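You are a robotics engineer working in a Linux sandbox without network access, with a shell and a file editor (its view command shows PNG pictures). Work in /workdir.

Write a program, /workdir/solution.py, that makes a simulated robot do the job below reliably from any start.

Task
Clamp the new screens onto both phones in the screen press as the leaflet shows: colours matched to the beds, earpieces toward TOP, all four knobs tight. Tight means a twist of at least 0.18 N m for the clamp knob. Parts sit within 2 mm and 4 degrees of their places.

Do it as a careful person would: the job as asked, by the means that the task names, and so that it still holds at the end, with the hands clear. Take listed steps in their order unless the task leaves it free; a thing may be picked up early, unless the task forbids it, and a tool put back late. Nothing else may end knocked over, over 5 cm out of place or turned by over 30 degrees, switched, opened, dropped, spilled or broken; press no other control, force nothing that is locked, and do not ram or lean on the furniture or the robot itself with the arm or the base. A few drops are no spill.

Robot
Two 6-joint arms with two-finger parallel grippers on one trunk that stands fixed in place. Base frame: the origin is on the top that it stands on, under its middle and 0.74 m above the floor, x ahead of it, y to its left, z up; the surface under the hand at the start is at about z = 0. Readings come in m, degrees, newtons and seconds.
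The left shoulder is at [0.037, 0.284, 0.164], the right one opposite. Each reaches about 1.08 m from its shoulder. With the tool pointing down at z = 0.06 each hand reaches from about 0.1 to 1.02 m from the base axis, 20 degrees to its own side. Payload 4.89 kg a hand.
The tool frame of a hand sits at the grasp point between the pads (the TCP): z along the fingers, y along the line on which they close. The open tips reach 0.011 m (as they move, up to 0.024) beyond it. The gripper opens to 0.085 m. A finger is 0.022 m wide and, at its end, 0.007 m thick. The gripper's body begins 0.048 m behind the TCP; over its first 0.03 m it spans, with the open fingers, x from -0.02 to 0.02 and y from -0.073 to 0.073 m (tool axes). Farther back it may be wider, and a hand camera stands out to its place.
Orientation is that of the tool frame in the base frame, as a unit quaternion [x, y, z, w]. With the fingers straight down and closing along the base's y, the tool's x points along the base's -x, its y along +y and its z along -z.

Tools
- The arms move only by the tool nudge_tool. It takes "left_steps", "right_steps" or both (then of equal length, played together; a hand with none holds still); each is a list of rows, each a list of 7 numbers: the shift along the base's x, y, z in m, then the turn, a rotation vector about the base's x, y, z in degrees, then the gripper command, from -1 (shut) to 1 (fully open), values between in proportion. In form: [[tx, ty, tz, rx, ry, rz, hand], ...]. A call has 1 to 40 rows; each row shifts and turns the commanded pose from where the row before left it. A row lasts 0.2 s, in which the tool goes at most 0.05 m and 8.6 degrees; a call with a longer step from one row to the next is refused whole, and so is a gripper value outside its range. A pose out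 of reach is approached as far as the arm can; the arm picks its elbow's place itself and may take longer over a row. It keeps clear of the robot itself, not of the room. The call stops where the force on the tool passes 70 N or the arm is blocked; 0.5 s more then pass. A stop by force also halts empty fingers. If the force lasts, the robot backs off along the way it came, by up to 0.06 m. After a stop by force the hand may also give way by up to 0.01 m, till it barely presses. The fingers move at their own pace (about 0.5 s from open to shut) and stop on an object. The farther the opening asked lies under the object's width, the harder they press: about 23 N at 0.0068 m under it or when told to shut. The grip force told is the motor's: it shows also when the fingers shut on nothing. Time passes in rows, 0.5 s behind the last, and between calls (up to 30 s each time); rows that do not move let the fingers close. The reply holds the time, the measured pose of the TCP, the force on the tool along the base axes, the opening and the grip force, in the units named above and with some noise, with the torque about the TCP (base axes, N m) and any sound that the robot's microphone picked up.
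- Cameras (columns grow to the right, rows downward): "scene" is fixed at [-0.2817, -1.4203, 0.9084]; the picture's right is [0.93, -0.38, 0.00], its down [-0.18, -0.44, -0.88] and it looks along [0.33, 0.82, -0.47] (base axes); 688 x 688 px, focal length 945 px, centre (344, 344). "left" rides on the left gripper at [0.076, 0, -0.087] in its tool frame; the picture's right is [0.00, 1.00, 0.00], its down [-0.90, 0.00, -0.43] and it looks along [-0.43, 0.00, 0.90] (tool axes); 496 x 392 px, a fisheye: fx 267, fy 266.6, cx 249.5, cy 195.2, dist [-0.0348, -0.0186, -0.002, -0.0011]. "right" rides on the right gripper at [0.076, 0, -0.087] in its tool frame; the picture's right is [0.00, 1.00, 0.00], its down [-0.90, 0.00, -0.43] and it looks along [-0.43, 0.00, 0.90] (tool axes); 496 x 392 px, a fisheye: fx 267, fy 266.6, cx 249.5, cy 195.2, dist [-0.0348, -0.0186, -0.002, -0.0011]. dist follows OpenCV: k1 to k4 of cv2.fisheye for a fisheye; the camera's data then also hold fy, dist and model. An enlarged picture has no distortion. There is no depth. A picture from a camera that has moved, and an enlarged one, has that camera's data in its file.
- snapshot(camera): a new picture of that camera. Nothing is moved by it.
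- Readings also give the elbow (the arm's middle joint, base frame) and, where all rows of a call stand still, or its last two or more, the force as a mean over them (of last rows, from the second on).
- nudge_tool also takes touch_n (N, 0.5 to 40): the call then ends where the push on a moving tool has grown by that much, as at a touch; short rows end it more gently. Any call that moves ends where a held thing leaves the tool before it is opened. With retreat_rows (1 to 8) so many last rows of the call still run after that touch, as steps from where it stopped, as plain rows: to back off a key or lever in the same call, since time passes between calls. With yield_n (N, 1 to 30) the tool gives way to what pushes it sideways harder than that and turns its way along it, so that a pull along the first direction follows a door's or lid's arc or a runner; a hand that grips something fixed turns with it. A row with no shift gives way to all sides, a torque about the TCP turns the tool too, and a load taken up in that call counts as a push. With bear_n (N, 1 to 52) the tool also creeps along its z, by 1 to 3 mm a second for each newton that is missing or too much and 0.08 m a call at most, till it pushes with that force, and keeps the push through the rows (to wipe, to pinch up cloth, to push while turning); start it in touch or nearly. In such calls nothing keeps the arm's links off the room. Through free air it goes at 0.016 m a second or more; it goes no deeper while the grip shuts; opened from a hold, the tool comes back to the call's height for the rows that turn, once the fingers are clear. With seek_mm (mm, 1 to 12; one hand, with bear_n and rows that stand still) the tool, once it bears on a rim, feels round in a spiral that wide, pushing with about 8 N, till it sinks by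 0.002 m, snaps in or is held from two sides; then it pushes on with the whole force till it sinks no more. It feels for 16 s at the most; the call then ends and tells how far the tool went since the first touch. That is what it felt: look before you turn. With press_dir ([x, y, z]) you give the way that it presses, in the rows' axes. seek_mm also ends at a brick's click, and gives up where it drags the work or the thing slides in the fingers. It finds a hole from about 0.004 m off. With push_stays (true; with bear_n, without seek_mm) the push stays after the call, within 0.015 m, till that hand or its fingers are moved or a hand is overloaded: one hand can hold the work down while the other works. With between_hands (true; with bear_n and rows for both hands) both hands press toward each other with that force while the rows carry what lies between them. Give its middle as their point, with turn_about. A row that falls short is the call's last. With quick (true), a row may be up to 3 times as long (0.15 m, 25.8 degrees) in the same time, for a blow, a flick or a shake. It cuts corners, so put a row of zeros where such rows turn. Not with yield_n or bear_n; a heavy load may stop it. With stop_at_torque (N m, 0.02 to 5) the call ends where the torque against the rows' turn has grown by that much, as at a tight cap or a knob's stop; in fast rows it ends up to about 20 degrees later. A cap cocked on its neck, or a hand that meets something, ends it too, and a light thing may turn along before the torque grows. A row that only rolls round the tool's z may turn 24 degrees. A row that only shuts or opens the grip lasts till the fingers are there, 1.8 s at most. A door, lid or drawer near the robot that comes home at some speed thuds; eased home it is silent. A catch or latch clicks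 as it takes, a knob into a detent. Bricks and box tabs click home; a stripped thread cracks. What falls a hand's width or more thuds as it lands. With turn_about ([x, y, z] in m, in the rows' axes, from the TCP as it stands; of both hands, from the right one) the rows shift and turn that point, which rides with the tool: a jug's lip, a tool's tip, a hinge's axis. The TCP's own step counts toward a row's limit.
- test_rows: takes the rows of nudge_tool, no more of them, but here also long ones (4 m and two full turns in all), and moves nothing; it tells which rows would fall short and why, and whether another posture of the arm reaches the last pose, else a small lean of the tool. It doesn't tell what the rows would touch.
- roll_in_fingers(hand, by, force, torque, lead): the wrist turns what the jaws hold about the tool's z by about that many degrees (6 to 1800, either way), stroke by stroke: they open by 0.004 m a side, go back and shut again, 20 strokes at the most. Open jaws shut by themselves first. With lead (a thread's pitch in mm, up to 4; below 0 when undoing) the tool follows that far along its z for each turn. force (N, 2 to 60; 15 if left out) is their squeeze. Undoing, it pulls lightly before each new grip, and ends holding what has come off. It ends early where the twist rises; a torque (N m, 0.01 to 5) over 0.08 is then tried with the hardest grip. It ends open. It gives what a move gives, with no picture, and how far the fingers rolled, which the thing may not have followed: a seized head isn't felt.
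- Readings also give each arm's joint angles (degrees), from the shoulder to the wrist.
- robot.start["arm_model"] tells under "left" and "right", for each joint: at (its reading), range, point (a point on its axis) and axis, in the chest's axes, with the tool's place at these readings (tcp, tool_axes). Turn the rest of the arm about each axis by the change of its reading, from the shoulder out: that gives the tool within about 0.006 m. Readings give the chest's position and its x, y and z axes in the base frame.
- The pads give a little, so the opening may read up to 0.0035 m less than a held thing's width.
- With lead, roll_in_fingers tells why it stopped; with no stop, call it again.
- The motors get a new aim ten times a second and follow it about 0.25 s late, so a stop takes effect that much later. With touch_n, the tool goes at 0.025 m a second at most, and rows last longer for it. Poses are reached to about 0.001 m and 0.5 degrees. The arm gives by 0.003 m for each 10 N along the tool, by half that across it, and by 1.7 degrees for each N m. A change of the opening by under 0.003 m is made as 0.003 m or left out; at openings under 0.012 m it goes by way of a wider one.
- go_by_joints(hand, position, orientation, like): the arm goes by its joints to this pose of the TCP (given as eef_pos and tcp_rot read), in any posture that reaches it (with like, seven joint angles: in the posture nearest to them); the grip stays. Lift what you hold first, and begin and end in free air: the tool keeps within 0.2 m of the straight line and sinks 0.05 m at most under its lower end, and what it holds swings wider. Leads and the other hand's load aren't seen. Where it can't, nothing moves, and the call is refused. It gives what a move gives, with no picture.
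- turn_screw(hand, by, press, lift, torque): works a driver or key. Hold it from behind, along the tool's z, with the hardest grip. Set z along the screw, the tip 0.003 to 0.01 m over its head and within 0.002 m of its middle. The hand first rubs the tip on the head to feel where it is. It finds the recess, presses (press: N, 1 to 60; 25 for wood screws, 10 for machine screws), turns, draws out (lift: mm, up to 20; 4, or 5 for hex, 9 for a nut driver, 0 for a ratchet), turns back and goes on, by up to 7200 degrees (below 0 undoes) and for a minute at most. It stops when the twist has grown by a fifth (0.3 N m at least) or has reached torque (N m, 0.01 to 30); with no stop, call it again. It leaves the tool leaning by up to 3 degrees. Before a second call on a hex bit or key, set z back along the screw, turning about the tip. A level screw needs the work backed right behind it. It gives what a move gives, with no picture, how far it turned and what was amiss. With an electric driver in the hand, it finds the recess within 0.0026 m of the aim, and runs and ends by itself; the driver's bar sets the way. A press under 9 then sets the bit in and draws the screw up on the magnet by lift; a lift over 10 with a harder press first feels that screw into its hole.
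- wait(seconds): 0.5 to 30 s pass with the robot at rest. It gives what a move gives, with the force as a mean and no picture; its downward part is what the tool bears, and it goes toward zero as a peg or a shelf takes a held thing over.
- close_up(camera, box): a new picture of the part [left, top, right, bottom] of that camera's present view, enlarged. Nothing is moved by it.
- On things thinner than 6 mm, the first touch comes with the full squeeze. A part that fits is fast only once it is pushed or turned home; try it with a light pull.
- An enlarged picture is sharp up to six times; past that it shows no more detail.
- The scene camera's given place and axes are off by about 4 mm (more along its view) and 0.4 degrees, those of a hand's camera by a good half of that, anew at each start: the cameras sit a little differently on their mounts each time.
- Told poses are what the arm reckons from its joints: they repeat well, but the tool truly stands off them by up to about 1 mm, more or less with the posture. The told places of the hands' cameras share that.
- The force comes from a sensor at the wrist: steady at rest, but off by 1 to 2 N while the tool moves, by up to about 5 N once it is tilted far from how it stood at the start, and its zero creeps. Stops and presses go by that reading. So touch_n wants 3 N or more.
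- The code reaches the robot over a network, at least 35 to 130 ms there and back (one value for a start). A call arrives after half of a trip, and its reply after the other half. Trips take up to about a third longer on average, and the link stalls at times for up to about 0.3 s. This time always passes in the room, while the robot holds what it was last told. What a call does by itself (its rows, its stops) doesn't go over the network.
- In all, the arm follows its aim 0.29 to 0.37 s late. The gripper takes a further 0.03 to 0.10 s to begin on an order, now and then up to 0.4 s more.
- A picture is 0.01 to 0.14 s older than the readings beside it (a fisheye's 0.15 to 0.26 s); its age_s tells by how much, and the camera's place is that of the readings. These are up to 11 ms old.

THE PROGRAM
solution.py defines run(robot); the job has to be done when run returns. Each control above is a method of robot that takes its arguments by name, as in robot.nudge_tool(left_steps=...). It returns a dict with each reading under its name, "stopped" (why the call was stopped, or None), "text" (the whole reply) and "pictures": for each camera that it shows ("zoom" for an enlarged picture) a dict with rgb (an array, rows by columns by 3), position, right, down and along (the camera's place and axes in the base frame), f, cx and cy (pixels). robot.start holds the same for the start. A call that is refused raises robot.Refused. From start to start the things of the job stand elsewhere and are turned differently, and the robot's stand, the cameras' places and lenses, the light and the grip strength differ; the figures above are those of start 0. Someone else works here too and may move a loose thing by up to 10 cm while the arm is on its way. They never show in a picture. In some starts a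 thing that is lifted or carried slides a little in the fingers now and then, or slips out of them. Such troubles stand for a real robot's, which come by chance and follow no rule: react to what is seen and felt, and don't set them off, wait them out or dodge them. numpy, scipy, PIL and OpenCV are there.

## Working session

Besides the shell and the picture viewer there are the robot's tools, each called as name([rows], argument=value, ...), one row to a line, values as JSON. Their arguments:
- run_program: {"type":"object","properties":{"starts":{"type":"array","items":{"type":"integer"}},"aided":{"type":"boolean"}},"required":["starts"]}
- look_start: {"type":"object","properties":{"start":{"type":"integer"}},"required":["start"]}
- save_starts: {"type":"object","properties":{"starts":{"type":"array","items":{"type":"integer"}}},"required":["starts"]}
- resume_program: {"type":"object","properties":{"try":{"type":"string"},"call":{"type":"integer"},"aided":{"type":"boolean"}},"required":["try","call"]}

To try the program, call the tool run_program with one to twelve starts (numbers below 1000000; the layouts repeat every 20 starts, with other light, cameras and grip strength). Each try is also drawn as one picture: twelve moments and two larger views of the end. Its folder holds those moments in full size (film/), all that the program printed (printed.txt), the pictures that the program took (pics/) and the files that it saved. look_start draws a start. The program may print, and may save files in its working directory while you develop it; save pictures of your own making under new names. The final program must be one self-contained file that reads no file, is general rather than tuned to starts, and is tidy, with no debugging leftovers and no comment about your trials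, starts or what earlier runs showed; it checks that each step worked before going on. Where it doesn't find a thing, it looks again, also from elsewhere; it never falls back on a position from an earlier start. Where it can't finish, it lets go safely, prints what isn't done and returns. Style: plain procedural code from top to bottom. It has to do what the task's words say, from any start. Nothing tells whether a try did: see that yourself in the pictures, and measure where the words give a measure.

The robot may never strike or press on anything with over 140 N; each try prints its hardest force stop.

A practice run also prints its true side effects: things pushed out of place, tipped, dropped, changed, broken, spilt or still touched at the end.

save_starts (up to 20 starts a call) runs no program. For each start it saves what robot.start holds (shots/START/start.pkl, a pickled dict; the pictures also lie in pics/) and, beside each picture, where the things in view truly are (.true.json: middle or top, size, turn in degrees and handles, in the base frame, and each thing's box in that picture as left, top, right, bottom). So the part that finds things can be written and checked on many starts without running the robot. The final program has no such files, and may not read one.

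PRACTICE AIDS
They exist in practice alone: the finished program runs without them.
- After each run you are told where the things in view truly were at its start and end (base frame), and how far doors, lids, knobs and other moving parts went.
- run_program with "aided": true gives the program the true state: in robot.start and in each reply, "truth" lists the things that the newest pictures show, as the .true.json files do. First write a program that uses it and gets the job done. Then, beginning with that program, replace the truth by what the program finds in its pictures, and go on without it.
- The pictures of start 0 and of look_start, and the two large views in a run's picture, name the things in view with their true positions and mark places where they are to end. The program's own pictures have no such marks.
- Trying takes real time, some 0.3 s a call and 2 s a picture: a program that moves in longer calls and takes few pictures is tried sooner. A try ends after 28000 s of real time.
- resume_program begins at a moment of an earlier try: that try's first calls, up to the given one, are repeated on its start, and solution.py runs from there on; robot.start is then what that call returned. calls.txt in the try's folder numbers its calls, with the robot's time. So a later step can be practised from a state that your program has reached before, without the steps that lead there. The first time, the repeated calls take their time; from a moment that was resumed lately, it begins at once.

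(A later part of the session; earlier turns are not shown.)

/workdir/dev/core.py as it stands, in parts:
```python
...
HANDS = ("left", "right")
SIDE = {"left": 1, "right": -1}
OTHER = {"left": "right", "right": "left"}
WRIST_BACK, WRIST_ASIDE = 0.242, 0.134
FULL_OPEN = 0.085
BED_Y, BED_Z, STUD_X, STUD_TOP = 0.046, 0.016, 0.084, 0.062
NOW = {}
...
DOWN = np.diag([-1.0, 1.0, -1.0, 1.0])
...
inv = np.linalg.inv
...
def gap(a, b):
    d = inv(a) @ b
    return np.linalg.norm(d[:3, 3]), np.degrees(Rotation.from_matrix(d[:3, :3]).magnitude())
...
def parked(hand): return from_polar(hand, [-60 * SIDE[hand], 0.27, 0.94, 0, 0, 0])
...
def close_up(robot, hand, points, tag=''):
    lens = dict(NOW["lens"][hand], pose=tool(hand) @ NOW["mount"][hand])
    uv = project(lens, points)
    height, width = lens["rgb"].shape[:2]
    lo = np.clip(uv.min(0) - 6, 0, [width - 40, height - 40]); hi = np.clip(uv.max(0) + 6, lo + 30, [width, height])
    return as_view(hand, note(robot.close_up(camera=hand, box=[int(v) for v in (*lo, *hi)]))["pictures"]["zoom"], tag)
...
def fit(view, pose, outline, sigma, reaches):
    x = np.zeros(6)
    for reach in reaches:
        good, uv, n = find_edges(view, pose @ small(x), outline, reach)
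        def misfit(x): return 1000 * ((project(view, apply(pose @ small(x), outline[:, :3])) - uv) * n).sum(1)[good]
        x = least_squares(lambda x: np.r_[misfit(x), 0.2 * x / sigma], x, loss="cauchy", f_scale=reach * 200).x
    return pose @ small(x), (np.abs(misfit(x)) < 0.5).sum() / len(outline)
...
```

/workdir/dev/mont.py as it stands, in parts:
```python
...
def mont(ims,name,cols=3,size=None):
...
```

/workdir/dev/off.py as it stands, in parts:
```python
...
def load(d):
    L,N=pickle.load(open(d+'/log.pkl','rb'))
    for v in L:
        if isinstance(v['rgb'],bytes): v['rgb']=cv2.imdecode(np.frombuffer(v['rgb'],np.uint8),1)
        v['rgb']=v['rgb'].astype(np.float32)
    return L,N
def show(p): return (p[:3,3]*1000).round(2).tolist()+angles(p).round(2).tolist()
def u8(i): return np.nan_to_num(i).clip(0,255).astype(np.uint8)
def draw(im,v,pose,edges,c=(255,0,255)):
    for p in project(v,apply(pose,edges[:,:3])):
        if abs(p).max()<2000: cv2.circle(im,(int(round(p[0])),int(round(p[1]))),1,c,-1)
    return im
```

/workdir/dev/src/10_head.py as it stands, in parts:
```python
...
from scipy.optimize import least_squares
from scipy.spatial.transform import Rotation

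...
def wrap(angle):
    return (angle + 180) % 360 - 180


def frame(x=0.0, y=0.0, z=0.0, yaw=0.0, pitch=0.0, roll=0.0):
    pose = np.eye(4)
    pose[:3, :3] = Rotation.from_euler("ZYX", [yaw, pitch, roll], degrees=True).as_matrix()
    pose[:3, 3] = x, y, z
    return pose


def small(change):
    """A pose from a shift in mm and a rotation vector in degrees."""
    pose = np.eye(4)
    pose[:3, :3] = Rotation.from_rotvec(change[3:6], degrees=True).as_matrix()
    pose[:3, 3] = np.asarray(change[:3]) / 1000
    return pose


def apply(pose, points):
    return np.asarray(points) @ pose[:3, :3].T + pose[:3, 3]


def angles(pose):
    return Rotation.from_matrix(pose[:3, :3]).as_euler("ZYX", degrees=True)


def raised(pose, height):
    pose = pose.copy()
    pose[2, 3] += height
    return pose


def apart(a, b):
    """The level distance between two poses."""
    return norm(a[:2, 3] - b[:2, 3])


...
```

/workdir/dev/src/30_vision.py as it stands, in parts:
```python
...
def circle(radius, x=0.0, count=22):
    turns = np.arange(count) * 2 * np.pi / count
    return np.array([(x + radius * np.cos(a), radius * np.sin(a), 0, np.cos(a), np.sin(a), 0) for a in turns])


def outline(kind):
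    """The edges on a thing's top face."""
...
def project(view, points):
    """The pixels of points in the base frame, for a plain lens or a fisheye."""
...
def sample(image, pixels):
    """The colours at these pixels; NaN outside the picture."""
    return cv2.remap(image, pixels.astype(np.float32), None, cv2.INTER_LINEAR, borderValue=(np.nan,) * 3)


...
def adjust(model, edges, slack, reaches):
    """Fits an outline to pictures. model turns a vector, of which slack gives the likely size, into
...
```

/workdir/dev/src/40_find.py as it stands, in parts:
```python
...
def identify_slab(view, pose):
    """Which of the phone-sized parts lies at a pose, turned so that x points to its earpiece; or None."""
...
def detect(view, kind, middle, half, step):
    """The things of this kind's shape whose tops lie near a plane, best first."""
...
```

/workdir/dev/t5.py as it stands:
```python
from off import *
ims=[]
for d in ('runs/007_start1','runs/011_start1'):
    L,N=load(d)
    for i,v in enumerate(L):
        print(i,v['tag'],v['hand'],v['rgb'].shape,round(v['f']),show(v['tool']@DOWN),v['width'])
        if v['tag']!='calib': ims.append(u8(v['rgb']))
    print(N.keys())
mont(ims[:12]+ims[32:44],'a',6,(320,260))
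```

View /workdir/pics/a.png

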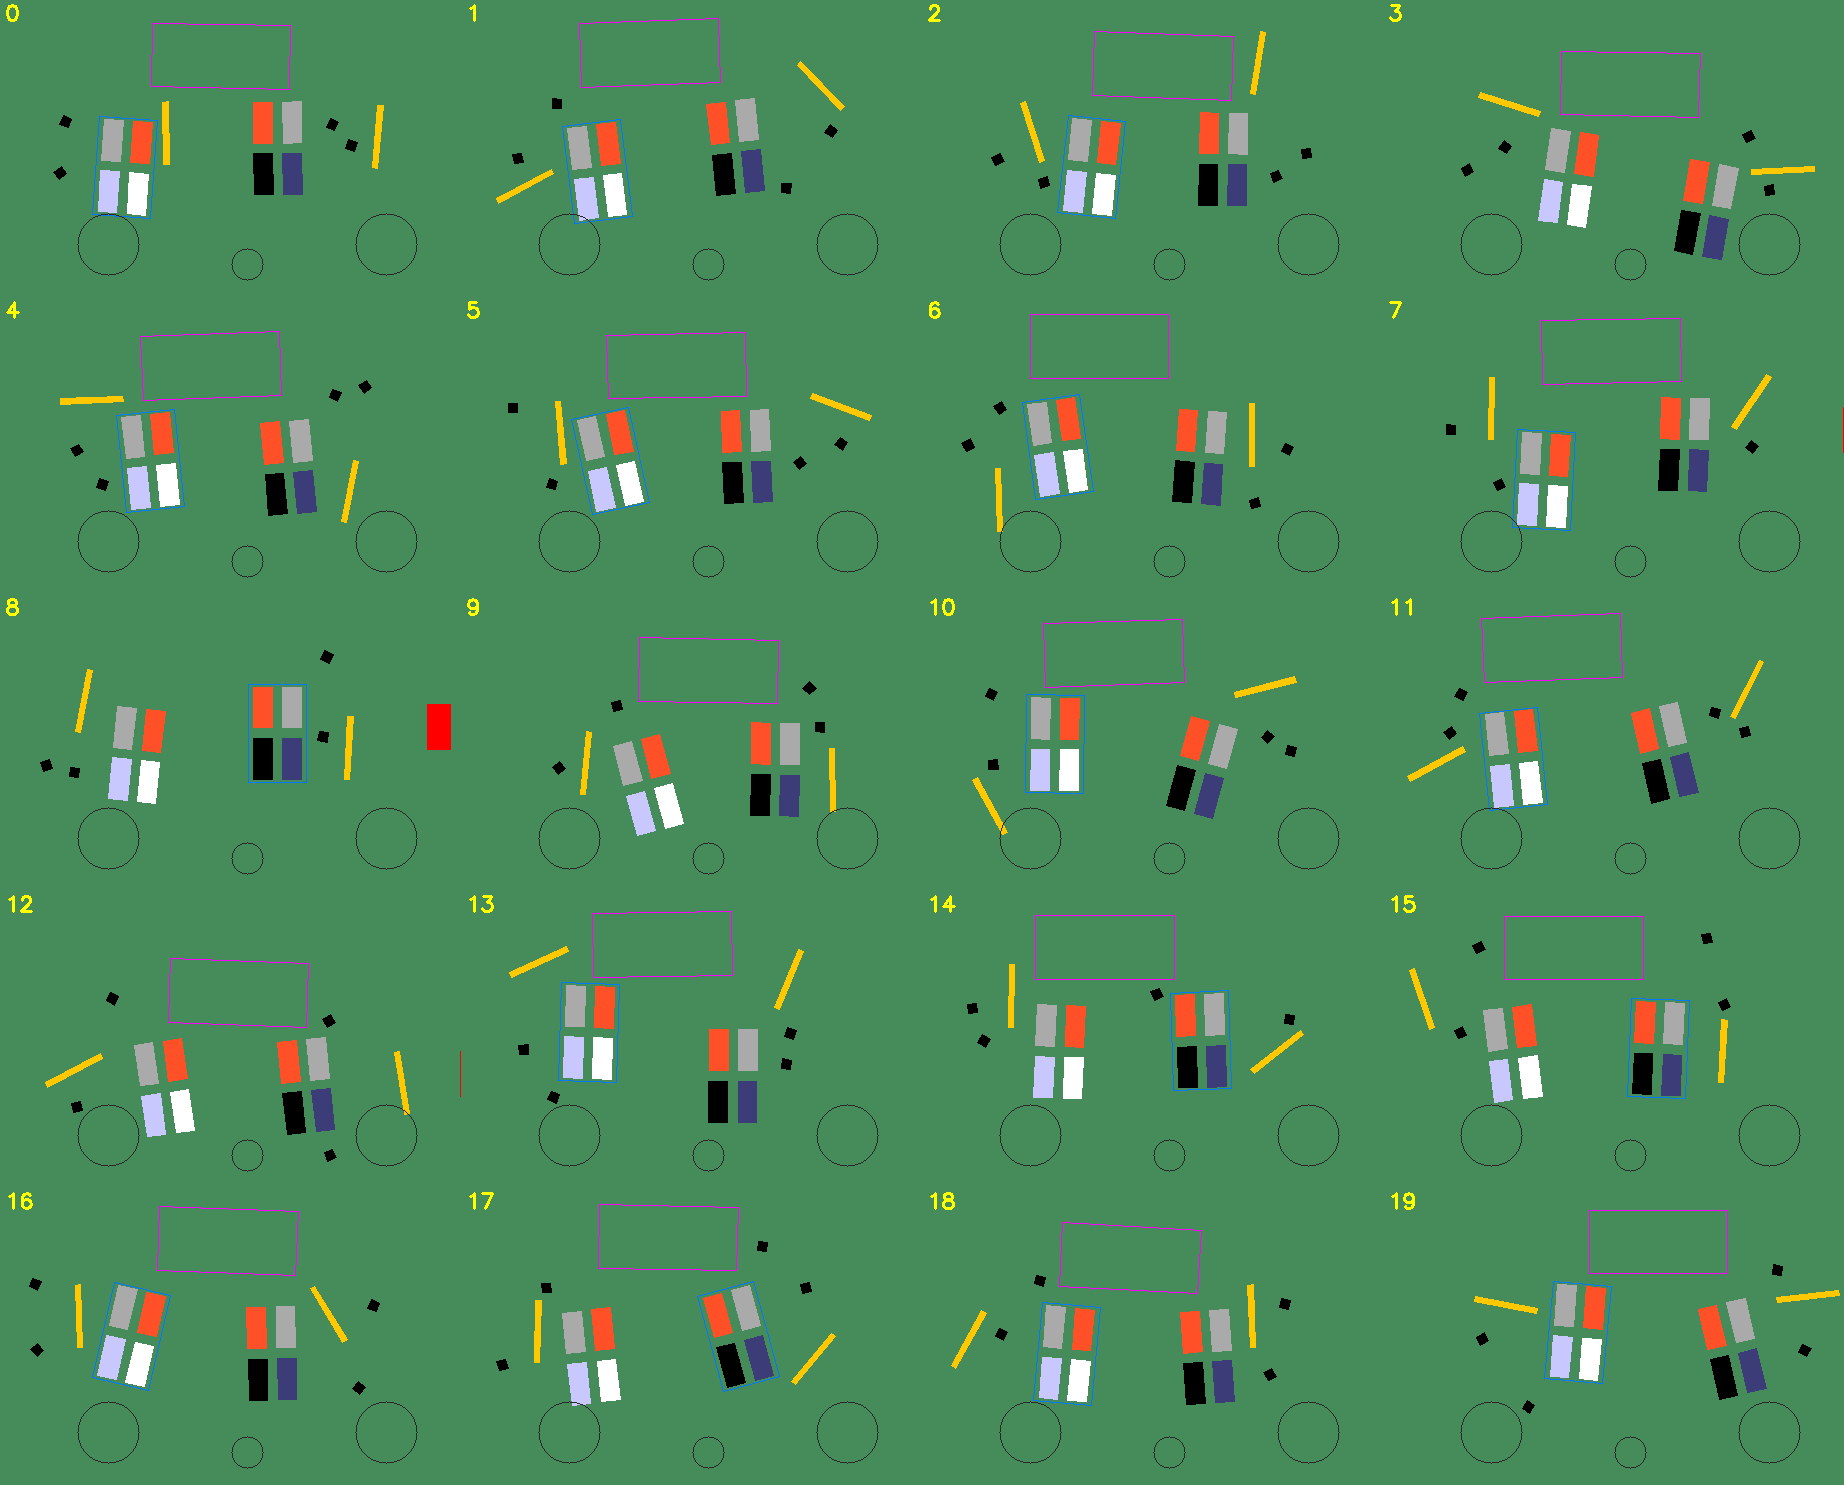

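```bash
cd /workdir; sed -i 's/(320,260)/280/; s/^        print(i.*$/        pass/; s/    print(N.keys())//' dev/t5.py; python3 dev/t5.py; sed -n '/^def run/,$p' runs/007_start1/solution.py; cut -c1-200 runs/007_start1/printed.txt | head -70
```

```text
def run(robot):
    begin(robot)
    press=frame(0.369,0.135,0)
    for h in HANDS:
        use(robot,h)
        measure_press(robot,h,press)
    h='right'
    for w in (0.085,0.066,0.057,0.04,0.028,0.016):
        set_grip(robot,h,w)
        travel(robot,h,frame(0.35,-0.28,0.03)@DOWN,0.12 if w==0.085 else 0.0)
        r=play(robot,h,rows_through(h,[frame(0.35,-0.28,0.005)@DOWN],0.001),touch_n=3)
        print(w,NOW['right_grip_width'],'z',tool(h)[2,3],'model',tip(w),r['right_ft_force'])
        move(robot,h,[frame(0.35,-0.28,0.03)@DOWN])
    print(r['text'])
    parts=[('right',0.209,0.283,7,0,1,0.008,0),('right',0.271,-0.047,6,0,-1,0.008,0),
           ('right',0.198,0.37,7,180,1,0.003,0.008),('right',0.281,-0.135,6,0,-1,0.003,0.008),
           ('right',0.364,0.303,7,0,1,0.004,0.011),('right',0.426,-0.03,6,0,-1,0.004,0.011),
           ('left',0.352,0.391,7,0,1,0.006,0.015),('right',0.436,-0.117,6,0,-1,0.006,0.015)]
    for h,x,y,yaw,flip,side,th,below in parts:
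        use(robot,h)
        part=frame(x,y,0.011+th,yaw)
        out=rectangle(0,0,0,0.124,0.057,0.009)
        hold=frame(0,0,0,flip)@frame(0.014,0,tip(0.057)-th-0.001)@DOWN
        set_grip(robot,h,0.070)
        travel(robot,h,raised(part@hold,0.07),0.11)
        v=close_up(robot,h,corners(part,0.14,0.07),'hover')
        part,q=fit(v,part,out,[20,20,0.1,0.05,0.05,10],(0.005,0.002,0.001))
        print('part',show(part),q)
        play(robot,h,rows_through(h,[raised(part@hold,0.02)],0.03)+rows_through(h,[NOW['aim'][h]],1))
        r=play(robot,h,rows_through(h,[part@hold],0.005),touch_n=6)
        r=set_grip(robot,h,0.0)
        print('grip',r[h+'_grip_width'],r[h+'_grip_force'],r[h+'_ft_force'])
        inh=inv(tool(h))@part
        r=move(robot,h,[raised(part@hold,0.07)],0.02)
        print('lift',r[h+'_grip_width'],r[h+'_grip_force'],r[h+'_ft_force'])
        v=close_up(robot,h,corners(tool(h)@inh,0.13,0.065),'held')
        p,q=fit(v,tool(h)@inh,out,[3,1,2,0.3,2,1],(0.003,0.0015,0.001))
        print('held',show(inv(hold)),'->',show(inv(tool(h))@p),q)
        inh=inv(tool(h))@p
        goal=NOW['press'][h]@frame(0,side*BED_Y,BED_Z+below+th)
        travel(robot,h,raised(goal@inv(inh),0.05),0.1,0.025)
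        v=close_up(robot,h,corners(tool(h)@inh,0.13,0.065),'held2')
        p,q=fit(v,tool(h)@inh,out,[3,1,2,0.3,2,1],(0.003,0.0015,0.001))
        print('held2',show(inv(tool(h))@p),q)
        inh=inv(tool(h))@p
        g=goal@inv(inh)
        move(robot,h,[raised(g,0.022-below)],0.01); settle(robot,h,raised(g,0.022-below))
        print('err',err(h,raised(g,0.022-below)))
        r=play(robot,h,rows_through(h,[raised(NOW['aim'][h],-(0.022-below)-0.003)],0.002),touch_n=4)
        print('down',err(h,g),r[h+'_ft_force'],r[h+'_ft_torque'])
        set_grip(robot,h,0.066)
        move(robot,h,[raised(g,0.07)],0.02)
        v=close_up(robot,h,corners(goal,0.15,0.08),'placed')
        p,q=fit(v,goal,out,[3,3,3,1,1,2],(0.002,0.001))
        print('placed',show(inv(goal)@p),q)
    dump()
calib [ 0.7  -0.86  2.24  0.12  0.05  0.07 -0.   -0.26  0.17 -0.22] [(0.05, 260), (0.05, 260), (0.1, 260), (0.11, 260), (0.09, 260), (0.05, 260), (0.11, 260)]
calib [-1.42 -0.27  1.53  0.17  0.19 -0.45 -0.05 -2.   -0.22  0.43] [(0.05, 260), (0.1, 259), (0.1, 260), (0.05, 260), (0.05, 260), (0.05, 260), (0.15, 260)]
STOPPED stopped in row 20 (right hand): the force on the tool changed by as much as was asked; the commanded pose now lies on the row's line, as far along as the tool got
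0.085 0.0852 z 0.011 model 0.011010819548872751 [-0.7, 0.4, 0.7]
STOPPED stopped in row 15 (right hand): the force on the tool changed by as much as was asked; the commanded pose now lies on the row's line, as far along as the tool got
0.066 0.066 z 0.0174 model 0.017714085661710968 [-0.2, -0.1, 0.8]
STOPPED stopped in row 13 (right hand): the force on the tool changed by as much as was asked; the commanded pose now lies on the row's line, as far along as the tool got
0.057 0.0571 z 0.0195 model 0.01999112411531117 [0.2, 0.4, 0.7]
STOPPED stopped in row 10 (right hand): the force on the tool changed by as much as was asked; the commanded pose now lies on the row's line, as far along as the tool got
0.04 0.0401 z 0.0226 model 0.02304766330493367 [-0.3, -0.1, 0.8]
STOPPED stopped in row 9 (right hand): the force on the tool changed by as much as was asked; the commanded pose now lies on the row's line, as far along as the tool got
0.028 0.0283 z 0.0236 model 0.024341325242917742 [0.5, 0.3, 0.6]
STOPPED stopped in row 8 (right hand): the force on the tool changed by as much as was asked; the commanded pose now lies on the row's line, as far along as the tool got
0.016 0.0163 z 0.0241 model 0.024978629443878565 [-0.7, -0.5, 0.1]
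clock: 133.2
left_eef_pos: [0.0787, 0.1192, 0.6972]
left_tcp_rot: [0.499, 0.866, -0.001, 0.0]
left_ft_force: [0.1, -0.2, 0.2]
left_ft_torque: [0.05, 0.0, -0.01]
left_grip_width: 0.0852
left_grip_force: 0.0
left_joint angles: [59.9, -1.0, 0.0, 27.8, 26.9, 89.9, 0.0]
left_elbow: [0.05, 0.4233, 0.5888]
right_eef_pos: [0.3504, -0.2802, 0.0241]
right_tcp_rot: [0.0, 1.0, 0.0, -0.001]
right_ft_force: [-0.7, -0.5, 0.1]
right_ft_torque: [0.08, -0.11, 0.01]
right_grip_width: 0.0163
right_grip_force: 0.0
right_joint angles: [1.2, -4.2, 0.0, 149.3, 145.0, 90.0, 1.2]
right_elbow: [0.029, -0.4139, 0.5879]
right joints allow a turn about the tool's z of: [170.0, -170.0]
chest position: [-0.0, 0.0001, 0.164]
chest axes: [[1.0, 0.0, 0.0], [0.0, 1.0, 0.0], [0.0, 0.0, 1.0]]
stopped in row 8 (right hand): the force on the tool changed by as much as was asked; the commanded pose now lies on the row's line, as far along as the tool got
part [210.41, 281.32, 18.6, 7.87, 0.01, -0.0] 1.0
grip 0.0571 22.0 [-0.6, -0.2, 0.7]
lift 0.0571 21.6 [-0.2, 0.2, -1.6]
held [14.0, 0.0, 10.99, 180.0, 0.0, 180.0] -> [14.61, -2.03, 12.79, 179.87, 3.04, -179.93] 0.9923076923076923
held2 [14.64, -1.86, 12.93, 179.89, 3.13, 179.98] 0.9846153846153847
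err (array([-0.42,  0.16, -0.39]), array([-0.24, -0.39, -0.09]))
STOPPED stopped in row 13 (right hand): the force on the tool changed by as much as was asked; the commanded pose now lies on the row's line, as far along as the tool got
down (array([ 0.08,  0.26, -0.09]), array([ 0.1 , -0.16, -0.1 ])) [-0.2, -0.3, 0.5] [0.06, -0.01, 0.02]
placed [0.05, 0.48, -0.09, 0.02, 0.07, -0.02] 1.0
part [275.17, -47.33, 10.38, 6.75, -0.37, -0.0] 1.0
grip 0.0569 21.5 [-1.0, -0.4, 6.8]
lift 0.0569 21.0 [-0.2, 0.1, -1.2]
held [14.0, 0.0, 10.99, 180.0, 0.0, 180.0] -> [13.59, -0.65, 14.73, 178.97, 3.4, -178.96] 0.8769230769230769
held2 [13.63, -0.91, 14.64, 178.96, 3.58, -179.06] 0.8923076923076924
err (array([0.18, 0.7 , 0.07]), array([-0.27, -0.24,  0.19]))
STOPPED stopped in row 10 (right hand): the force on the tool changed by as much as was asked; the commanded pose now lies on the row's line, as far along as the tool got
down (array([0.58, 1.3 , 8.77]), array([-0.26, -0.12,  0.3 ])) [-0.5, 0.9, -1.2] [0.07, -0.04, 0.02]
placed [-0.21, 0.02, 0.35, 0.11, 1.01, 0.31] 0.8923076923076924
part [198.7, 368.89, 12.94, 7.86, -0.02, 0.0] 1.0
grip 0.0 16.1 [0.1, 0.0, 0.9]
lift 0.0 16.4 [-0.3, -0.2, -0.5]
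held [14.0, -0.0, 15.99, -0.0, 0.0, 180.0] -> [13.86, 0.42, 30.46, 0.18, 0.26, -179.76] 0.38461538461538464
held2 [15.65, 0.75, 42.19, -0.04, -12.78, -179.65] 0.2846153846153846
err (array([-0.4 ,  0.1 , -0.35]), array([0.16, 0.04, 0.16]))
down (array([-0.2 , -0.1 , -2.45]), array([0.16, 0.04, 0.16])) [-0.2, -0.1, 0.6] [0.02, -0.03, 0.01]
placed [0.13, 0.55, -3.0, 0.01, -0.08, -0.24] 1.0
part [282.02, -136.35, 13.23, 6.75, 0.01, 0.0] 0.9769230769230769
grip 0.0571 22.1 [-0.6, -0.9, 0.9]
lift 0.0571 21.5 [0.2, 0.1, -0.7]
held [14.0, 0.0, 15.99, 180.0, 0.0, 180.0] -> [13.99, -2.17, 14.91, -179.79, 0.03, 177.51] 0.9538461538461539
held2 [13.75, -1.85, 15.35, -179.86, 0.12, 177.37] 0.9384615384615385
err (array([-0.47,  0.02,  0.13]), array([-0.11, -0.24, -0.01]))
STOPPED stopped in row 9 (right hand): the force on the tool changed by as much as was asked; the commanded pose now lies on the row's line, as far along as the tool got
down (array([-0.17, -0.18, -0.57]), array([-0.11, -0.24, -0.01])) [0.0, -0.3, -0.4] [0.03, -0.05, 0.0]
placed [-0.36, -0.24, -0.7, 0.08, 0.02, 0.24] 0.9230769230769231
```

View /workdir/pics/a.png

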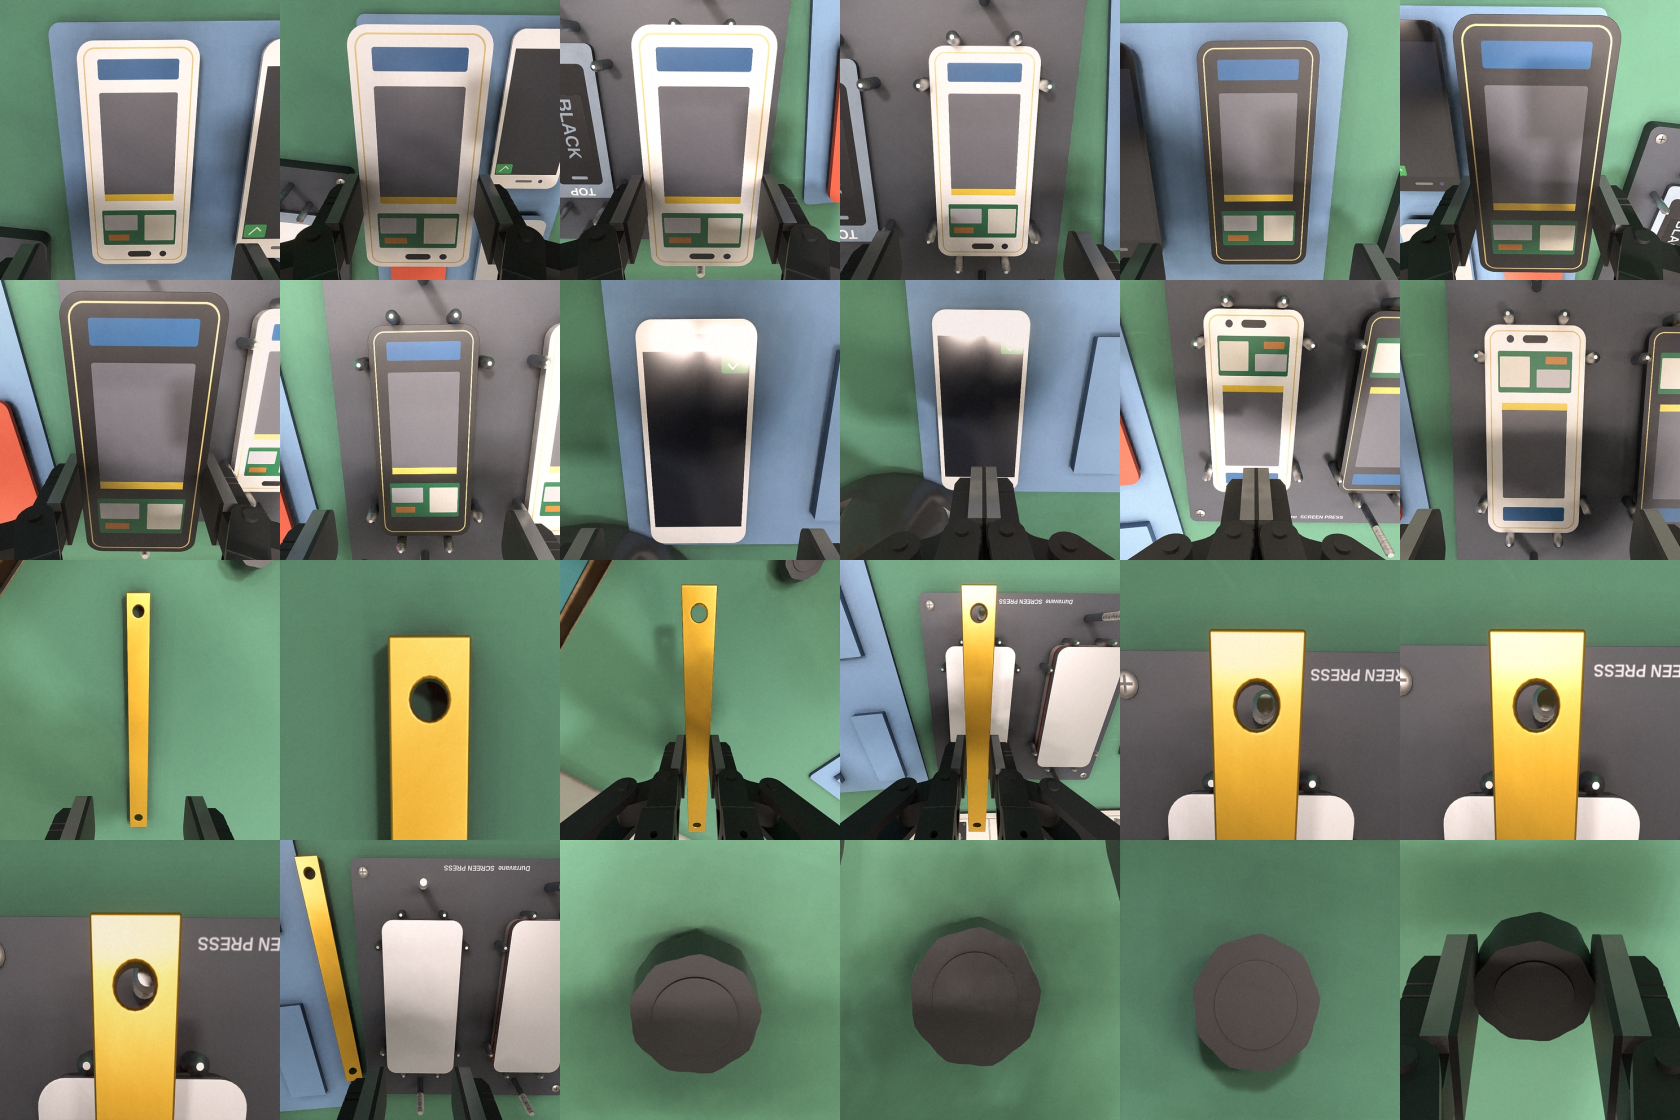

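```bash
cd /workdir; cat > dev/t6.py <<'E'
from off import *
L,N=load('runs/007_start1')
for v in L:
    mount=N['mount'][v['hand']]
    p=v['told'].copy(); p[:3,3]=v['tool'][:3,3]-p[:3,:3]@inv(mount)[:3,3]
    v['told2']=p
fix={};PR={}
for h in HANDS:
    V=[v for v in L if v['tag']=='calib' and v['hand']==h]
    rough=frame(0.371,0.132,0.016,1.5)
    def model(x): return rough@small([*x[6:9],0,0,x[9]]),[dict(v,pose=v['told2']@small(x[:6])) for v in V]
    t0=time.time()
    x,q=adjust(model,outline('beds'),np.array([2,2,2,.3,.3,.3,20,20,1,10.]),(0.006,0.003,0.0015,0.001))
    print(h,x,q,show(model(x)[0]),time.time()-t0)
    fix[h]=small(x[:6]);PR[h]=model(x)[0]
parts=[('body',0.209,0.283,7,0,1,0.008,0),('body',0.271,-0.047,6,0,-1,0.008,0),
           ('screen',0.198,0.37,7,180,1,0.003,0.008),('screen',0.281,-0.135,6,0,-1,0.003,0.008),
           ('pad',0.364,0.303,7,0,1,0.004,0.011),('pad',0.426,-0.03,6,0,-1,0.004,0.011),
           ('plate',0.352,0.391,7,0,1,0.006,0.015),('plate',0.436,-0.117,6,0,-1,0.006,0.015)]
for i,(kind,x,y,yaw,flip,side,th,below) in enumerate(parts):
    hv,h1,h2,pl=L[14+4*i:18+4*i]
    for v in (hv,h1,h2,pl): v['pose']=v['told2']@fix[v['hand']]
    t0=time.time()
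    d=detect(hv,kind,frame(x,y,0.011+th),0.12,0.002)
    t1=time.time()
    print(kind,[(t['kind'],t['colour'],round(float(t['score']),2)) for t in d],round(t1-t0,2))
    p,q=fit(hv,d[0]['pose'],outline(kind),(5,5,.3,.2,.2,5),(0.005,0.002,0.001)); print('  tight',show(p),round(q,2))
    p2,q=fit(hv,d[0]['pose'],outline(kind),(5,5,8,5,5,5),(0.005,0.002,0.001)); print('  free ',show(p2),round(q,2),round(time.time()-t1,2))
    hold=frame(0,0,0,flip)@frame(0.014,0,0.02-th-0.001)@DOWN
    for v in (h1,h2):
        g=v['tool']@inv(hold)
        p,q=fit(v,g,outline(kind),(6,1,4,2,12,1.5),(0.006,0.003,0.0015,0.001)); print('  held ',show(inv(g)@p),round(q,2))
    g=PR[pl['hand']]@frame(0,side*BED_Y,below+th)
    p,q=fit(pl,g,outline(kind),(3,3,3,2,2,2),(0.003,0.0015,0.001)); t=identify_slab(pl,p); print('  placed',show(inv(g)@p),round(q,2),t and (t['kind'],t['colour']))
E
python3 dev/t6.py
```

```text
left [ 0.81  -1.831  1.818  0.085  0.076 -0.049 -2.748  2.776  0.318 -1.604] 0.9975786924939467 [368.18, 134.7, 16.32, -0.1, 0.0, 0.0] 0.3701200485229492
right [ 1.042 -0.838  1.385  0.246  0.043 -0.257 -2.722  2.949 -0.229 -1.289] 0.9987893462469734 [368.2, 134.88, 15.77, 0.21, 0.0, 0.0] 0.38080859184265137
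body [('body', 'white', 0.87)] 0.05
  tight [209.44, 283.22, 18.7, 7.64, 0.12, -0.0] 1.0
  free  [209.47, 283.22, 18.59, 7.64, 0.15, -0.0] 1.0 0.07
  held  [-1.26, 0.08, -1.99, -0.11, -2.91, 0.01] 1.0
  held  [-1.25, 0.08, -2.0, -0.12, -3.02, -0.05] 0.99
  placed [-0.21, 0.52, -0.15, 0.02, 0.11, 0.05] 1.0 ('body', 'white')
body [('body', 'black', 0.8)] 0.04
  tight [271.36, -47.19, 18.85, 6.56, 0.13, -0.0] 1.0
  free  [272.3, -45.67, 10.5, 6.84, -2.62, 0.67] 0.6 0.14
  held  [-1.49, -0.14, -3.09, -1.14, -3.82, -0.99] 0.6
  held  [-1.57, -0.22, -2.87, -1.5, -3.87, 0.02] 0.58
  placed [-0.52, -0.0, 0.04, 0.13, 0.17, 0.05] 0.97 ('body', 'black')
screen [] 0.04Traceback (most recent call last):
  File "/workdir/dev/t6.py", line 27, in <module>
    p,q=fit(hv,d[0]['pose'],outline(kind),(5,5,.3,.2,.2,5),(0.005,0.002,0.001)); print('  tight',show(p),round(q,2))
               ~^^^
IndexError: list index out of range
```

```bash
cd /workdir; cat > dev/src/20_move.py <<'E'

# ---------------------------------------------------------------- moving an arm

def note(reply):
    NOW.update({name: reading for name, reading in reply.items() if name.startswith(HANDS)})
    return reply


def tool(hand):
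    pose = frame(*NOW[hand + "_eef_pos"])
    pose[:3, :3] = Rotation.from_quat(NOW[hand + "_tcp_rot"]).as_matrix()
    return pose


def rows_for(hand, path):
    """One row for each pose of a path that begins at the pose last commanded."""
    poses = np.array([NOW["aim"][hand], *path])
    turns = Rotation.from_matrix(poses[1:, :3, :3] @ poses[:-1, :3, :3].transpose(0, 2, 1)).as_rotvec(degrees=True)
    command = 2 * NOW["opening"][hand] / FULL_OPEN - 1
    return np.c_[np.diff(poses[:, :3, 3], axis=0), turns, np.full(len(path), command)].tolist()


def move(robot, hand, path, **options):
    """Follows a path and comes to rest. Tells whether the tool got to its end."""
    path = [*path, path[-1], path[-1]]
    for first in range(0, len(path), 40):
        part = path[first:first + 40]
        reply = note(robot.nudge_tool(**{hand + "_steps": rows_for(hand, part)}, **options))
        distance, angle = gap(part[-1], tool(hand))
        if reply["stopped"] or distance > 0.004 or angle > 3 or "bear_n" in options:
            NOW["aim"][hand] = tool(hand)
            return False
        NOW["aim"][hand] = part[-1]
    return True


def line(start, end, step=0.02):
    """The poses along a straight line, without its start."""
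    distance, angle = gap(start, end)
    turn = Rotation.from_matrix((inv(start) @ end)[:3, :3]).as_rotvec(degrees=True)
    shares = np.linspace(0, 1, int(max(distance / step, angle / 7)) + 2)[1:]
    return [frame(*share * (end - start)[:3, 3]) @ start @ small([0, 0, 0, *share * turn]) for share in shares]


def slide(robot, hand, goal, step=0.02, **options):
    return move(robot, hand, line(NOW["aim"][hand], goal, step), **options)


def settle(robot, hand, goal):
    """Goes to a pose nearby and takes out what the arm lacks of it sideways."""
    arrived = slide(robot, hand, goal, 0.01)
    for _ in range(4):
        if arrived and apart(goal, tool(hand)) > 0.0003:
            arrived = slide(robot, hand, frame(*0.7 * (goal - tool(hand))[:2, 3]) @ NOW["aim"][hand])
    return arrived


def set_opening(robot, hand, opening):
    NOW["opening"][hand] = opening
    move(robot, hand, [NOW["aim"][hand]])


def in_reach(robot, hand, path):
    """Asks the robot whether the arm can follow a path."""
    stride = len(path) // 40 + 1
    return "every row is in reach" in robot.test_rows(**{hand + "_steps": rows_for(hand, path[::-stride][::-1])})["text"]


# ---------------------------------------------------------------- the room that an arm takes

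def to_polar(hand, pose):
    """A tool's pose as the arm has it: swing, the wrist's reach and height, twist, pitch and roll."""
    wrist = backed(pose, WRIST_BACK)[:3, 3]
    x, y = wrist[:2] - NOW["base"][hand]
    out = np.sqrt(max(x * x + y * y - WRIST_ASIDE ** 2, 0))
    swing = np.degrees(np.arctan2(y, x) + SIDE[hand] * np.arctan2(WRIST_ASIDE, out))
    yaw, pitch, roll = angles(pose @ DOWN)
    return np.array([swing, out, wrist[2], wrap(yaw - swing), pitch, roll])


def from_polar(hand, polar):
    swing, out, height, twist, pitch, roll = polar
    wrist = frame(*NOW["base"][hand], 0, swing) @ frame(out, -SIDE[hand] * WRIST_ASIDE, height, twist, pitch, roll)
    return backed(wrist @ DOWN, -WRIST_BACK)


def arc(hand, start, end, step=0.02):
    """The poses along a curve round the arm's base, on which the wrist doesn't wind up."""
    first, last = to_polar(hand, start), to_polar(hand, end)
    swing, out, height, twist, pitch, roll = last - first
    length = norm([np.radians(swing) * (max(first[1], last[1]) + 0.05), out, height]) + 0.004 * np.hypot(pitch, roll)
    count = int(max(length / step, norm([swing + twist, pitch, roll]) / 7)) + 1
    return [from_polar(hand, polar) for polar in np.linspace(first, last, count + 1)[1:-1]] + [end]


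def placed_spheres(pose, spheres):
    return np.c_[apply(pose, spheres[:, :3]), spheres[:, 3]]


def arm_spheres(hand, pose):
    """Spheres (x, y, z, radius) that fill the arm from the shoulder on; None where its joints can't do it."""
    swing, out, height = to_polar(hand, pose)[:3]
    plane = frame(*NOW["base"][hand], SHOULDER_Z, swing)
    axes = (inv(plane) @ pose)[:3, :3]
    ahead = np.cross(axes[:, 2], (0, 1, 0))
    ahead /= norm(ahead)
    joint = np.array([out, 0, height - SHOULDER_Z]) - WRIST_OUT * ahead
    span = norm(joint)
    if not (out > 0 and 0.13 < span < UPPER_ARM + FOREARM - 0.003 and ahead @ axes[:, 0] < 0.965):
        return None
    lift = np.arctan2(joint[2], joint[0]) + np.arccos((span ** 2 + UPPER_ARM ** 2 - FOREARM ** 2) / (2 * span * UPPER_ARM))
    elbow, aside = UPPER_ARM * np.array([np.cos(lift), 0, np.sin(lift)]), np.array([0, -SIDE[hand] * WRIST_ASIDE, 0])
    spheres = [(*centre, 0.055) for centre in np.linspace(aside, elbow + aside, 7)]
    spheres += [(*elbow - 0.1 * aside, 0.06), (*joint - 0.1 * aside, 0.045), (*joint + aside, 0.05)]
    spheres += [(*centre, 0.045) for centre in np.linspace(elbow, joint, 7)[1:-1]]
    return placed_spheres(plane, np.array(spheres))


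def finger_reach(opening):
    """How far the finger tips stand out beyond the tool's frame."""
    return np.interp(opening, (0.016, 0.028, 0.04, 0.057, 0.066, 0.085), (0.0241, 0.0236, 0.0226, 0.0195, 0.0174, 0.011))


def hand_spheres(opening):
    """Spheres that fill the fingers, the gripper and its camera, in the tool's frame."""
    tip, y = finger_reach(opening), opening / 2
    finger = [(x, y + 0.0035, tip - back, 0.0035) for x in (-0.0075, 0.0075) for back in (0.0035, 0.011, 0.019)]
    finger += [(0, y + 0.011, tip - 0.042, 0.014), (0, y + 0.011, -0.06, 0.02)]
    body = [(0, 0, -back, 0.04) for back in (0.095, 0.13, 0.17, 0.21, 0.255)] + [(0.076, 0, -0.1, 0.022)]
    return np.vstack([finger, np.array(finger) * (1, -1, 1, 1), body])


def load_spheres(kind, grip):
    """Spheres that fill the gripper and a thing that has this pose in it."""
    length, width, thickness = SIZE[kind]
    xs, ys = (np.linspace(0.005 - size / 2, size / 2 - 0.005, int(size / 0.015) + 1) for size in (length, width))
    spheres = np.array([(x, y, 0.005 - thickness, 0.006) for x in xs for y in ys])
    return np.vstack([hand_spheres(width), placed_spheres(grip, spheres)])


def block(top, length, width, depth, rounding=0.0):
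    """An obstacle: a box under a pose, grown all round by rounding."""
    return inv(top @ frame(z=-depth / 2)), np.array([length, width, depth]) / 2, rounding


def obstacles(but=None):
    things = [thing for thing in NOW["loose"] + NOW["placed"] if thing is not but]
    return NOW["room"] + [block(thing["pose"], *SIZE[thing["kind"]]) for thing in things]


def is_free(hand, path, spheres, blocks, margin):
    """Whether the arm and these spheres on its tool keep off the obstacles and the upper arms."""
    whole = []
    for pose in path:
        arm, end = arm_spheres(hand, pose), placed_spheres(pose, spheres)
        if arm is None:
            return False
        near = np.vstack([arm[:7], NOW["parked"][OTHER[hand]]])
        if (cdist(end[:, :3], near[:, :3]) < end[:, 3:] + near[:, 3]).any():
            return False
        whole += [arm[3:], end]
    whole = np.vstack(whole)
    return all((norm(np.maximum(np.abs(apply(inverse, whole[:, :3])) - half, 0), axis=1)
                > whole[:, 3] + rounding + margin).all() for inverse, half, rounding in blocks)


def routes(hand, start, end, spheres, blocks):
    """The free ways from one pose to another, the low and short ones first."""
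    middle = (to_polar(hand, start) + to_polar(hand, end)) / 2
    level = max(start[2, 3], end[2, 3])
    ways = [(start, middle, end)]
    for height, (out, up) in product((0, 0.04, 0.1, 0.2), ((0, 0), (-0.08, 0), (0.08, 0), (0, 0.15), (-0.16, 0.05))):
        first, last = (raised(pose, min(level + height - pose[2, 3], 0.06 + height)) for pose in (start, end))
        middle = (to_polar(hand, first) + to_polar(hand, last)) / 2 + (0, out, up, 0, 0, 0)
        ways.append((first, middle, last))
    for first, middle, last in ways:
        via = from_polar(hand, middle)
        path = line(start, first) + arc(hand, first, via) + arc(hand, via, last) + line(last, end)
        away = [pose for pose in path if min(gap(pose, start)[0], gap(pose, end)[0]) > 0.025]
        if is_free(hand, away + [end], spheres, blocks, 0) and (not away or is_free(hand, away, spheres, blocks, 0.008)):
            yield path


def travel(robot, hand, goal, spheres=None):
    """Takes the tool to a pose by a free way. Tells whether it got there."""
    spheres = hand_spheres(NOW["opening"][hand]) if spheres is None else spheres
    for path in routes(hand, NOW["aim"][hand], goal, spheres, obstacles()):
        if in_reach(robot, hand, path):
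            return move(robot, hand, path)
    return False


def stations(hand):
    """The poses from ready to parked. The upper arm stands upright in each, clear of the walls."""
    return [from_polar(hand, (swing * SIDE[hand], WRIST_OUT + FOREARM * np.sin(elbow),
                              SHOULDER_Z + UPPER_ARM + FOREARM * np.cos(elbow), 0, 0, 0))
            for swing, elbow in zip((-35, -45, -60), np.radians((90, 60, 26)))]


def pass_through(robot, hand, poses):
    path = [pose for start, end in zip([NOW["aim"][hand], *poses], poses) for pose in arc(hand, start, end, 0.04)]
    if not move(robot, hand, path):
        raise RuntimeError(f"the {hand} arm is held up")


def use(robot, hand):
    """Only one arm works at a time: parks the other one, high above the table, and readies this one."""
    working = NOW["working"]
    if working == hand:
        return
    if working:
        if not travel(robot, working, stations(working)[0]):
            raise RuntimeError(f"the {working} arm finds no way up")
        pass_through(robot, working, stations(working)[1:])
    NOW["working"] = hand
    if hand:
        pass_through(robot, hand, stations(hand)[1::-1])


# ---------------------------------------------------------------- taking pictures

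def camera_pose(picture):
    pose = frame(*picture["position"])
    pose[:3, :3] = Rotation.from_matrix(np.c_[picture["right"], picture["down"], picture["along"]]).as_matrix()
    return pose


def look(robot, hand, points):
    """An enlarged picture of some points, with the pose of its camera."""
    lens, mount = NOW["lens"][hand], NOW["mount"][hand]
    pixels = project(dict(lens, pose=tool(hand) @ mount), points)
    size = np.array(lens["rgb"].shape[1::-1])
    low = np.clip(pixels.min(0) - 6, 0, size - 40)
    high = np.clip(pixels.max(0) + 6, low + 30, size)
    picture = note(robot.close_up(camera=hand, box=[int(side) for side in (*low, *high)]))["pictures"]["zoom"]
    camera = tool(hand) @ mount
    zoom = inv(camera) @ camera_pose(picture)
    zoom[:3, 3] = 0
    return dict(rgb=picture["rgb"].astype(np.float32), f=picture["f"], cx=picture["cx"], cy=picture["cy"],
                camera=camera, zoom=zoom, pose=camera @ zoom)

E
python3 - <<'E'
import pickle,numpy as np,sys
sys.path.insert(0,'dev')
from off import *
L,N=load('runs/007_start1')
for v in L[:20:3]:
    print(v['tag'],v['rgb'].shape,v['cx'],v['cy'],round(v['f']),show(inv(v['tool']@N['mount'][v['hand']])@v['told']), v.get('fy'))
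print(show(N['mount']['left']),show(N['mount']['right']))
E
```

```text
calib (496, 496, 3) 258.0 446.9 733 [0.51, -0.18, 0.21, -0.01, -0.02, -0.02] None
calib (496, 496, 3) 255.7 347.6 464 [-0.19, -0.4, -0.19, 0.02, -0.03, -0.03] None
calib (496, 496, 3) 247.8 334.6 594 [0.05, -0.09, 0.18, -0.04, 0.01, 0.05] None
calib (496, 496, 3) 254.2 340.1 480 [0.65, 0.53, 0.48, -0.11, 0.0, 0.04] None
calib (496, 496, 3) 243.0 375.9 664 [0.09, -0.26, -0.12, -0.03, -0.03, -0.06] None
held (496, 496, 3) 242.6 256.4 430 [-0.21, 0.06, -0.17, -0.01, 0.11, 0.06] None
hover (496, 496, 3) 239.8 350.5 590 [0.08, -0.02, 0.07, -0.11, -0.08, 0.06] None
[74.8, -0.1, -87.2, 89.97, -0.02, -25.51] [74.9, -1.9, -87.3, 90.01, -0.0, -25.5]
```

```bash
cd /workdir; python3 - <<'E'
import re
p='dev/src/20_move.py'; s=open(p).read()
i=s.index('    camera = tool(hand) @ mount\n')
s=s[:i]+'''    pose = camera_pose(picture)
    pose[:3, 3] = tool(hand)[:3, 3] - pose[:3, :3] @ inv(mount)[:3, 3]
    return dict(rgb=picture["rgb"].astype(np.float32), f=picture["f"], cx=picture["cx"], cy=picture["cy"],
                pose=pose @ NOW["correction"][hand])

'''
s=s.replace('''    """Goes to a pose nearby and takes out what the arm lacks of it sideways."""
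    arrived = slide(robot, hand, goal, 0.01)
    for _ in range(4):
        if arrived and apart(goal, tool(hand)) > 0.0003:
            arrived = slide(robot, hand, frame(*0.7 * (goal - tool(hand))[:2, 3]) @ NOW["aim"][hand])
''','''    """Goes to a pose nearby and takes out what the arm lacks of it."""
    arrived = slide(robot, hand, goal, 0.01)
    for _ in range(4):
        if arrived and (apart(goal, tool(hand)) > 0.0003 or gap(goal, tool(hand))[1] > 0.3):
            arrived = slide(robot, hand, NOW["aim"][hand] @ inv(tool(hand)) @ between(tool(hand), goal, 0.7))
''')
s=s.replace('''    distance, angle = gap(start, end)
    turn = Rotation.from_matrix((inv(start) @ end)[:3, :3]).as_rotvec(degrees=True)
    shares = np.linspace(0, 1, int(max(distance / step, angle / 7)) + 2)[1:]
    return [frame(*share * (end - start)[:3, 3]) @ start @ small([0, 0, 0, *share * turn]) for share in shares]
''','''    distance, angle = gap(start, end)
    return [between(start, end, share) for share in np.linspace(0, 1, int(max(distance / step, angle / 7)) + 2)[1:]]
''')
open(p,'w').write(s)
p='dev/src/10_head.py'; s=open(p).read()
s=s.replace('''def apart(a, b):''','''def backed(pose, distance):
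    """A tool's pose, drawn back along its fingers."""
    return pose @ frame(z=-distance)


def between(start, end, share):
    change = inv(start) @ end
    turn = Rotation.from_matrix(change[:3, :3]).as_rotvec(degrees=True)
    return start @ small(share * np.r_[1000 * change[:3, 3], turn])


def apart(a, b):''')
s=s.replace("from scipy.spatial.transform","from scipy.spatial.distance import cdist\nfrom scipy.spatial.transform")
open(p,'w').write(s)
E
cat > dev/t7.py <<'E'
from off import *
L,N=load('runs/007_start1')
fix={'right':small([1.042,-0.838,1.385,0.246,0.043,-0.257])}
def rep(v,N):
    p=v['told'].copy(); p[:3,3]=v['tool'][:3,3]-p[:3,:3]@inv(N['mount'][v['hand']])[:3,3]; v['pose']=p@fix['right']; return v
v=rep(L[18],N)
p,q=fit(v,frame(0.27136,-0.04719,0.019,6.56),outline('body'),(5,5,.3,.2,.2,5),(0.002,0.001))
ys=np.arange(0.022,0.031,0.0002)
for s in(1,-1):
    print([int(sample(v['rgb'],project(v,apply(p,[[(x,s*y,0) for x in np.linspace(-.04,.04,40)]])))[0,:,0].mean()) for y in ys])
xs=np.arange(0.0555,0.0645,0.0002)
for s in(1,-1):
    print([int(sample(v['rgb'],project(v,apply(p,[[(s*x,y,0) for y in np.linspace(-.015,.015,40)]])))[0,:,0].mean()) for x in xs])
L,N=load('runs/011_start1')
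ims=[]
for v in L[8:14]:
    rep(v,N)
    pose=frame(0.402,-0.372,0.0205) if v['tag'] in('knobhover','knobside','knobtop') else v['tool']@frame(z=0.0236-0.013)@DOWN
    eye=(inv(pose)@v['pose'])[:3,3]
    e=circle(0.0137,count=44); toward=eye[:2]-e[:,:2]; f=(toward*e[:,3:5]).sum(1)>0
    h=0.0125
    e[f,:2]+=toward[f]*h/(eye[2]+h)
    p,q=fit(v,pose,e,(5,5,1,.2,.2,.1),(0.003,0.0015,0.001))
    print(v['tag'],show(inv(pose)@p),q)
    ims.append(draw(u8(v['rgb']).copy(),v,p,e))
mont(ims,'b',3,400)
E
python3 dev/t7.py
```

```text
[76, 76, 76, 77, 77, 77, 77, 78, 78, 78, 79, 80, 78, 75, 110, 187, 235, 215, 143, 84, 76, 82, 81, 80, 80, 81, 81, 81, 81, 81, 76, 69, 86, 124, 138, 130, 127, 127, 127, 128, 128, 129, 129, 130, 131]
[64, 64, 64, 64, 64, 64, 64, 64, 64, 64, 64, 65, 65, 60, 76, 140, 198, 199, 142, 77, 59, 63, 64, 63, 62, 62, 62, 62, 61, 61, 58, 54, 61, 77, 80, 75, 75, 75, 77, 77, 78, 80, 80, 81, 82]
[63, 63, 63, 63, 63, 63, 63, 63, 64, 64, 64, 64, 65, 67, 110, 187, 217, 193, 156, 98, 59, 64, 67, 66, 64, 64, 64, 64, 64, 57, 49, 69, 95, 118, 138, 141, 130, 125, 125, 125, 125, 125, 125, 126, 126]
[121, 121, 122, 122, 122, 123, 123, 123, 124, 124, 125, 125, 126, 121, 150, 232, 253, 243, 177, 124, 127, 127, 126, 126, 126, 126, 126, 127, 127, 128, 131, 107, 99, 135, 137, 136, 137, 139, 141, 141, 141, 141, 141, 142, 143]
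knobhover [-0.06, -0.23, -0.16, 0.0, -0.0, 0.0] 0.9545454545454546
knobside [-0.12, -0.07, -0.31, 0.0, 0.0, 0.0] 0.9090909090909091
knobtop [0.59, -0.38, -0.39, 0.0, 0.0, -0.0] 1.0
knobheld [-0.66, 0.06, -1.3, 0.0, 0.03, 0.0] 0.9545454545454546
knobover [-0.96, -0.06, -1.02, 0.0, 0.03, 0.0] 0.8636363636363636
knobon [-0.91, -0.05, -1.12, 0.0, 0.03, 0.0] 0.8409090909090909
```

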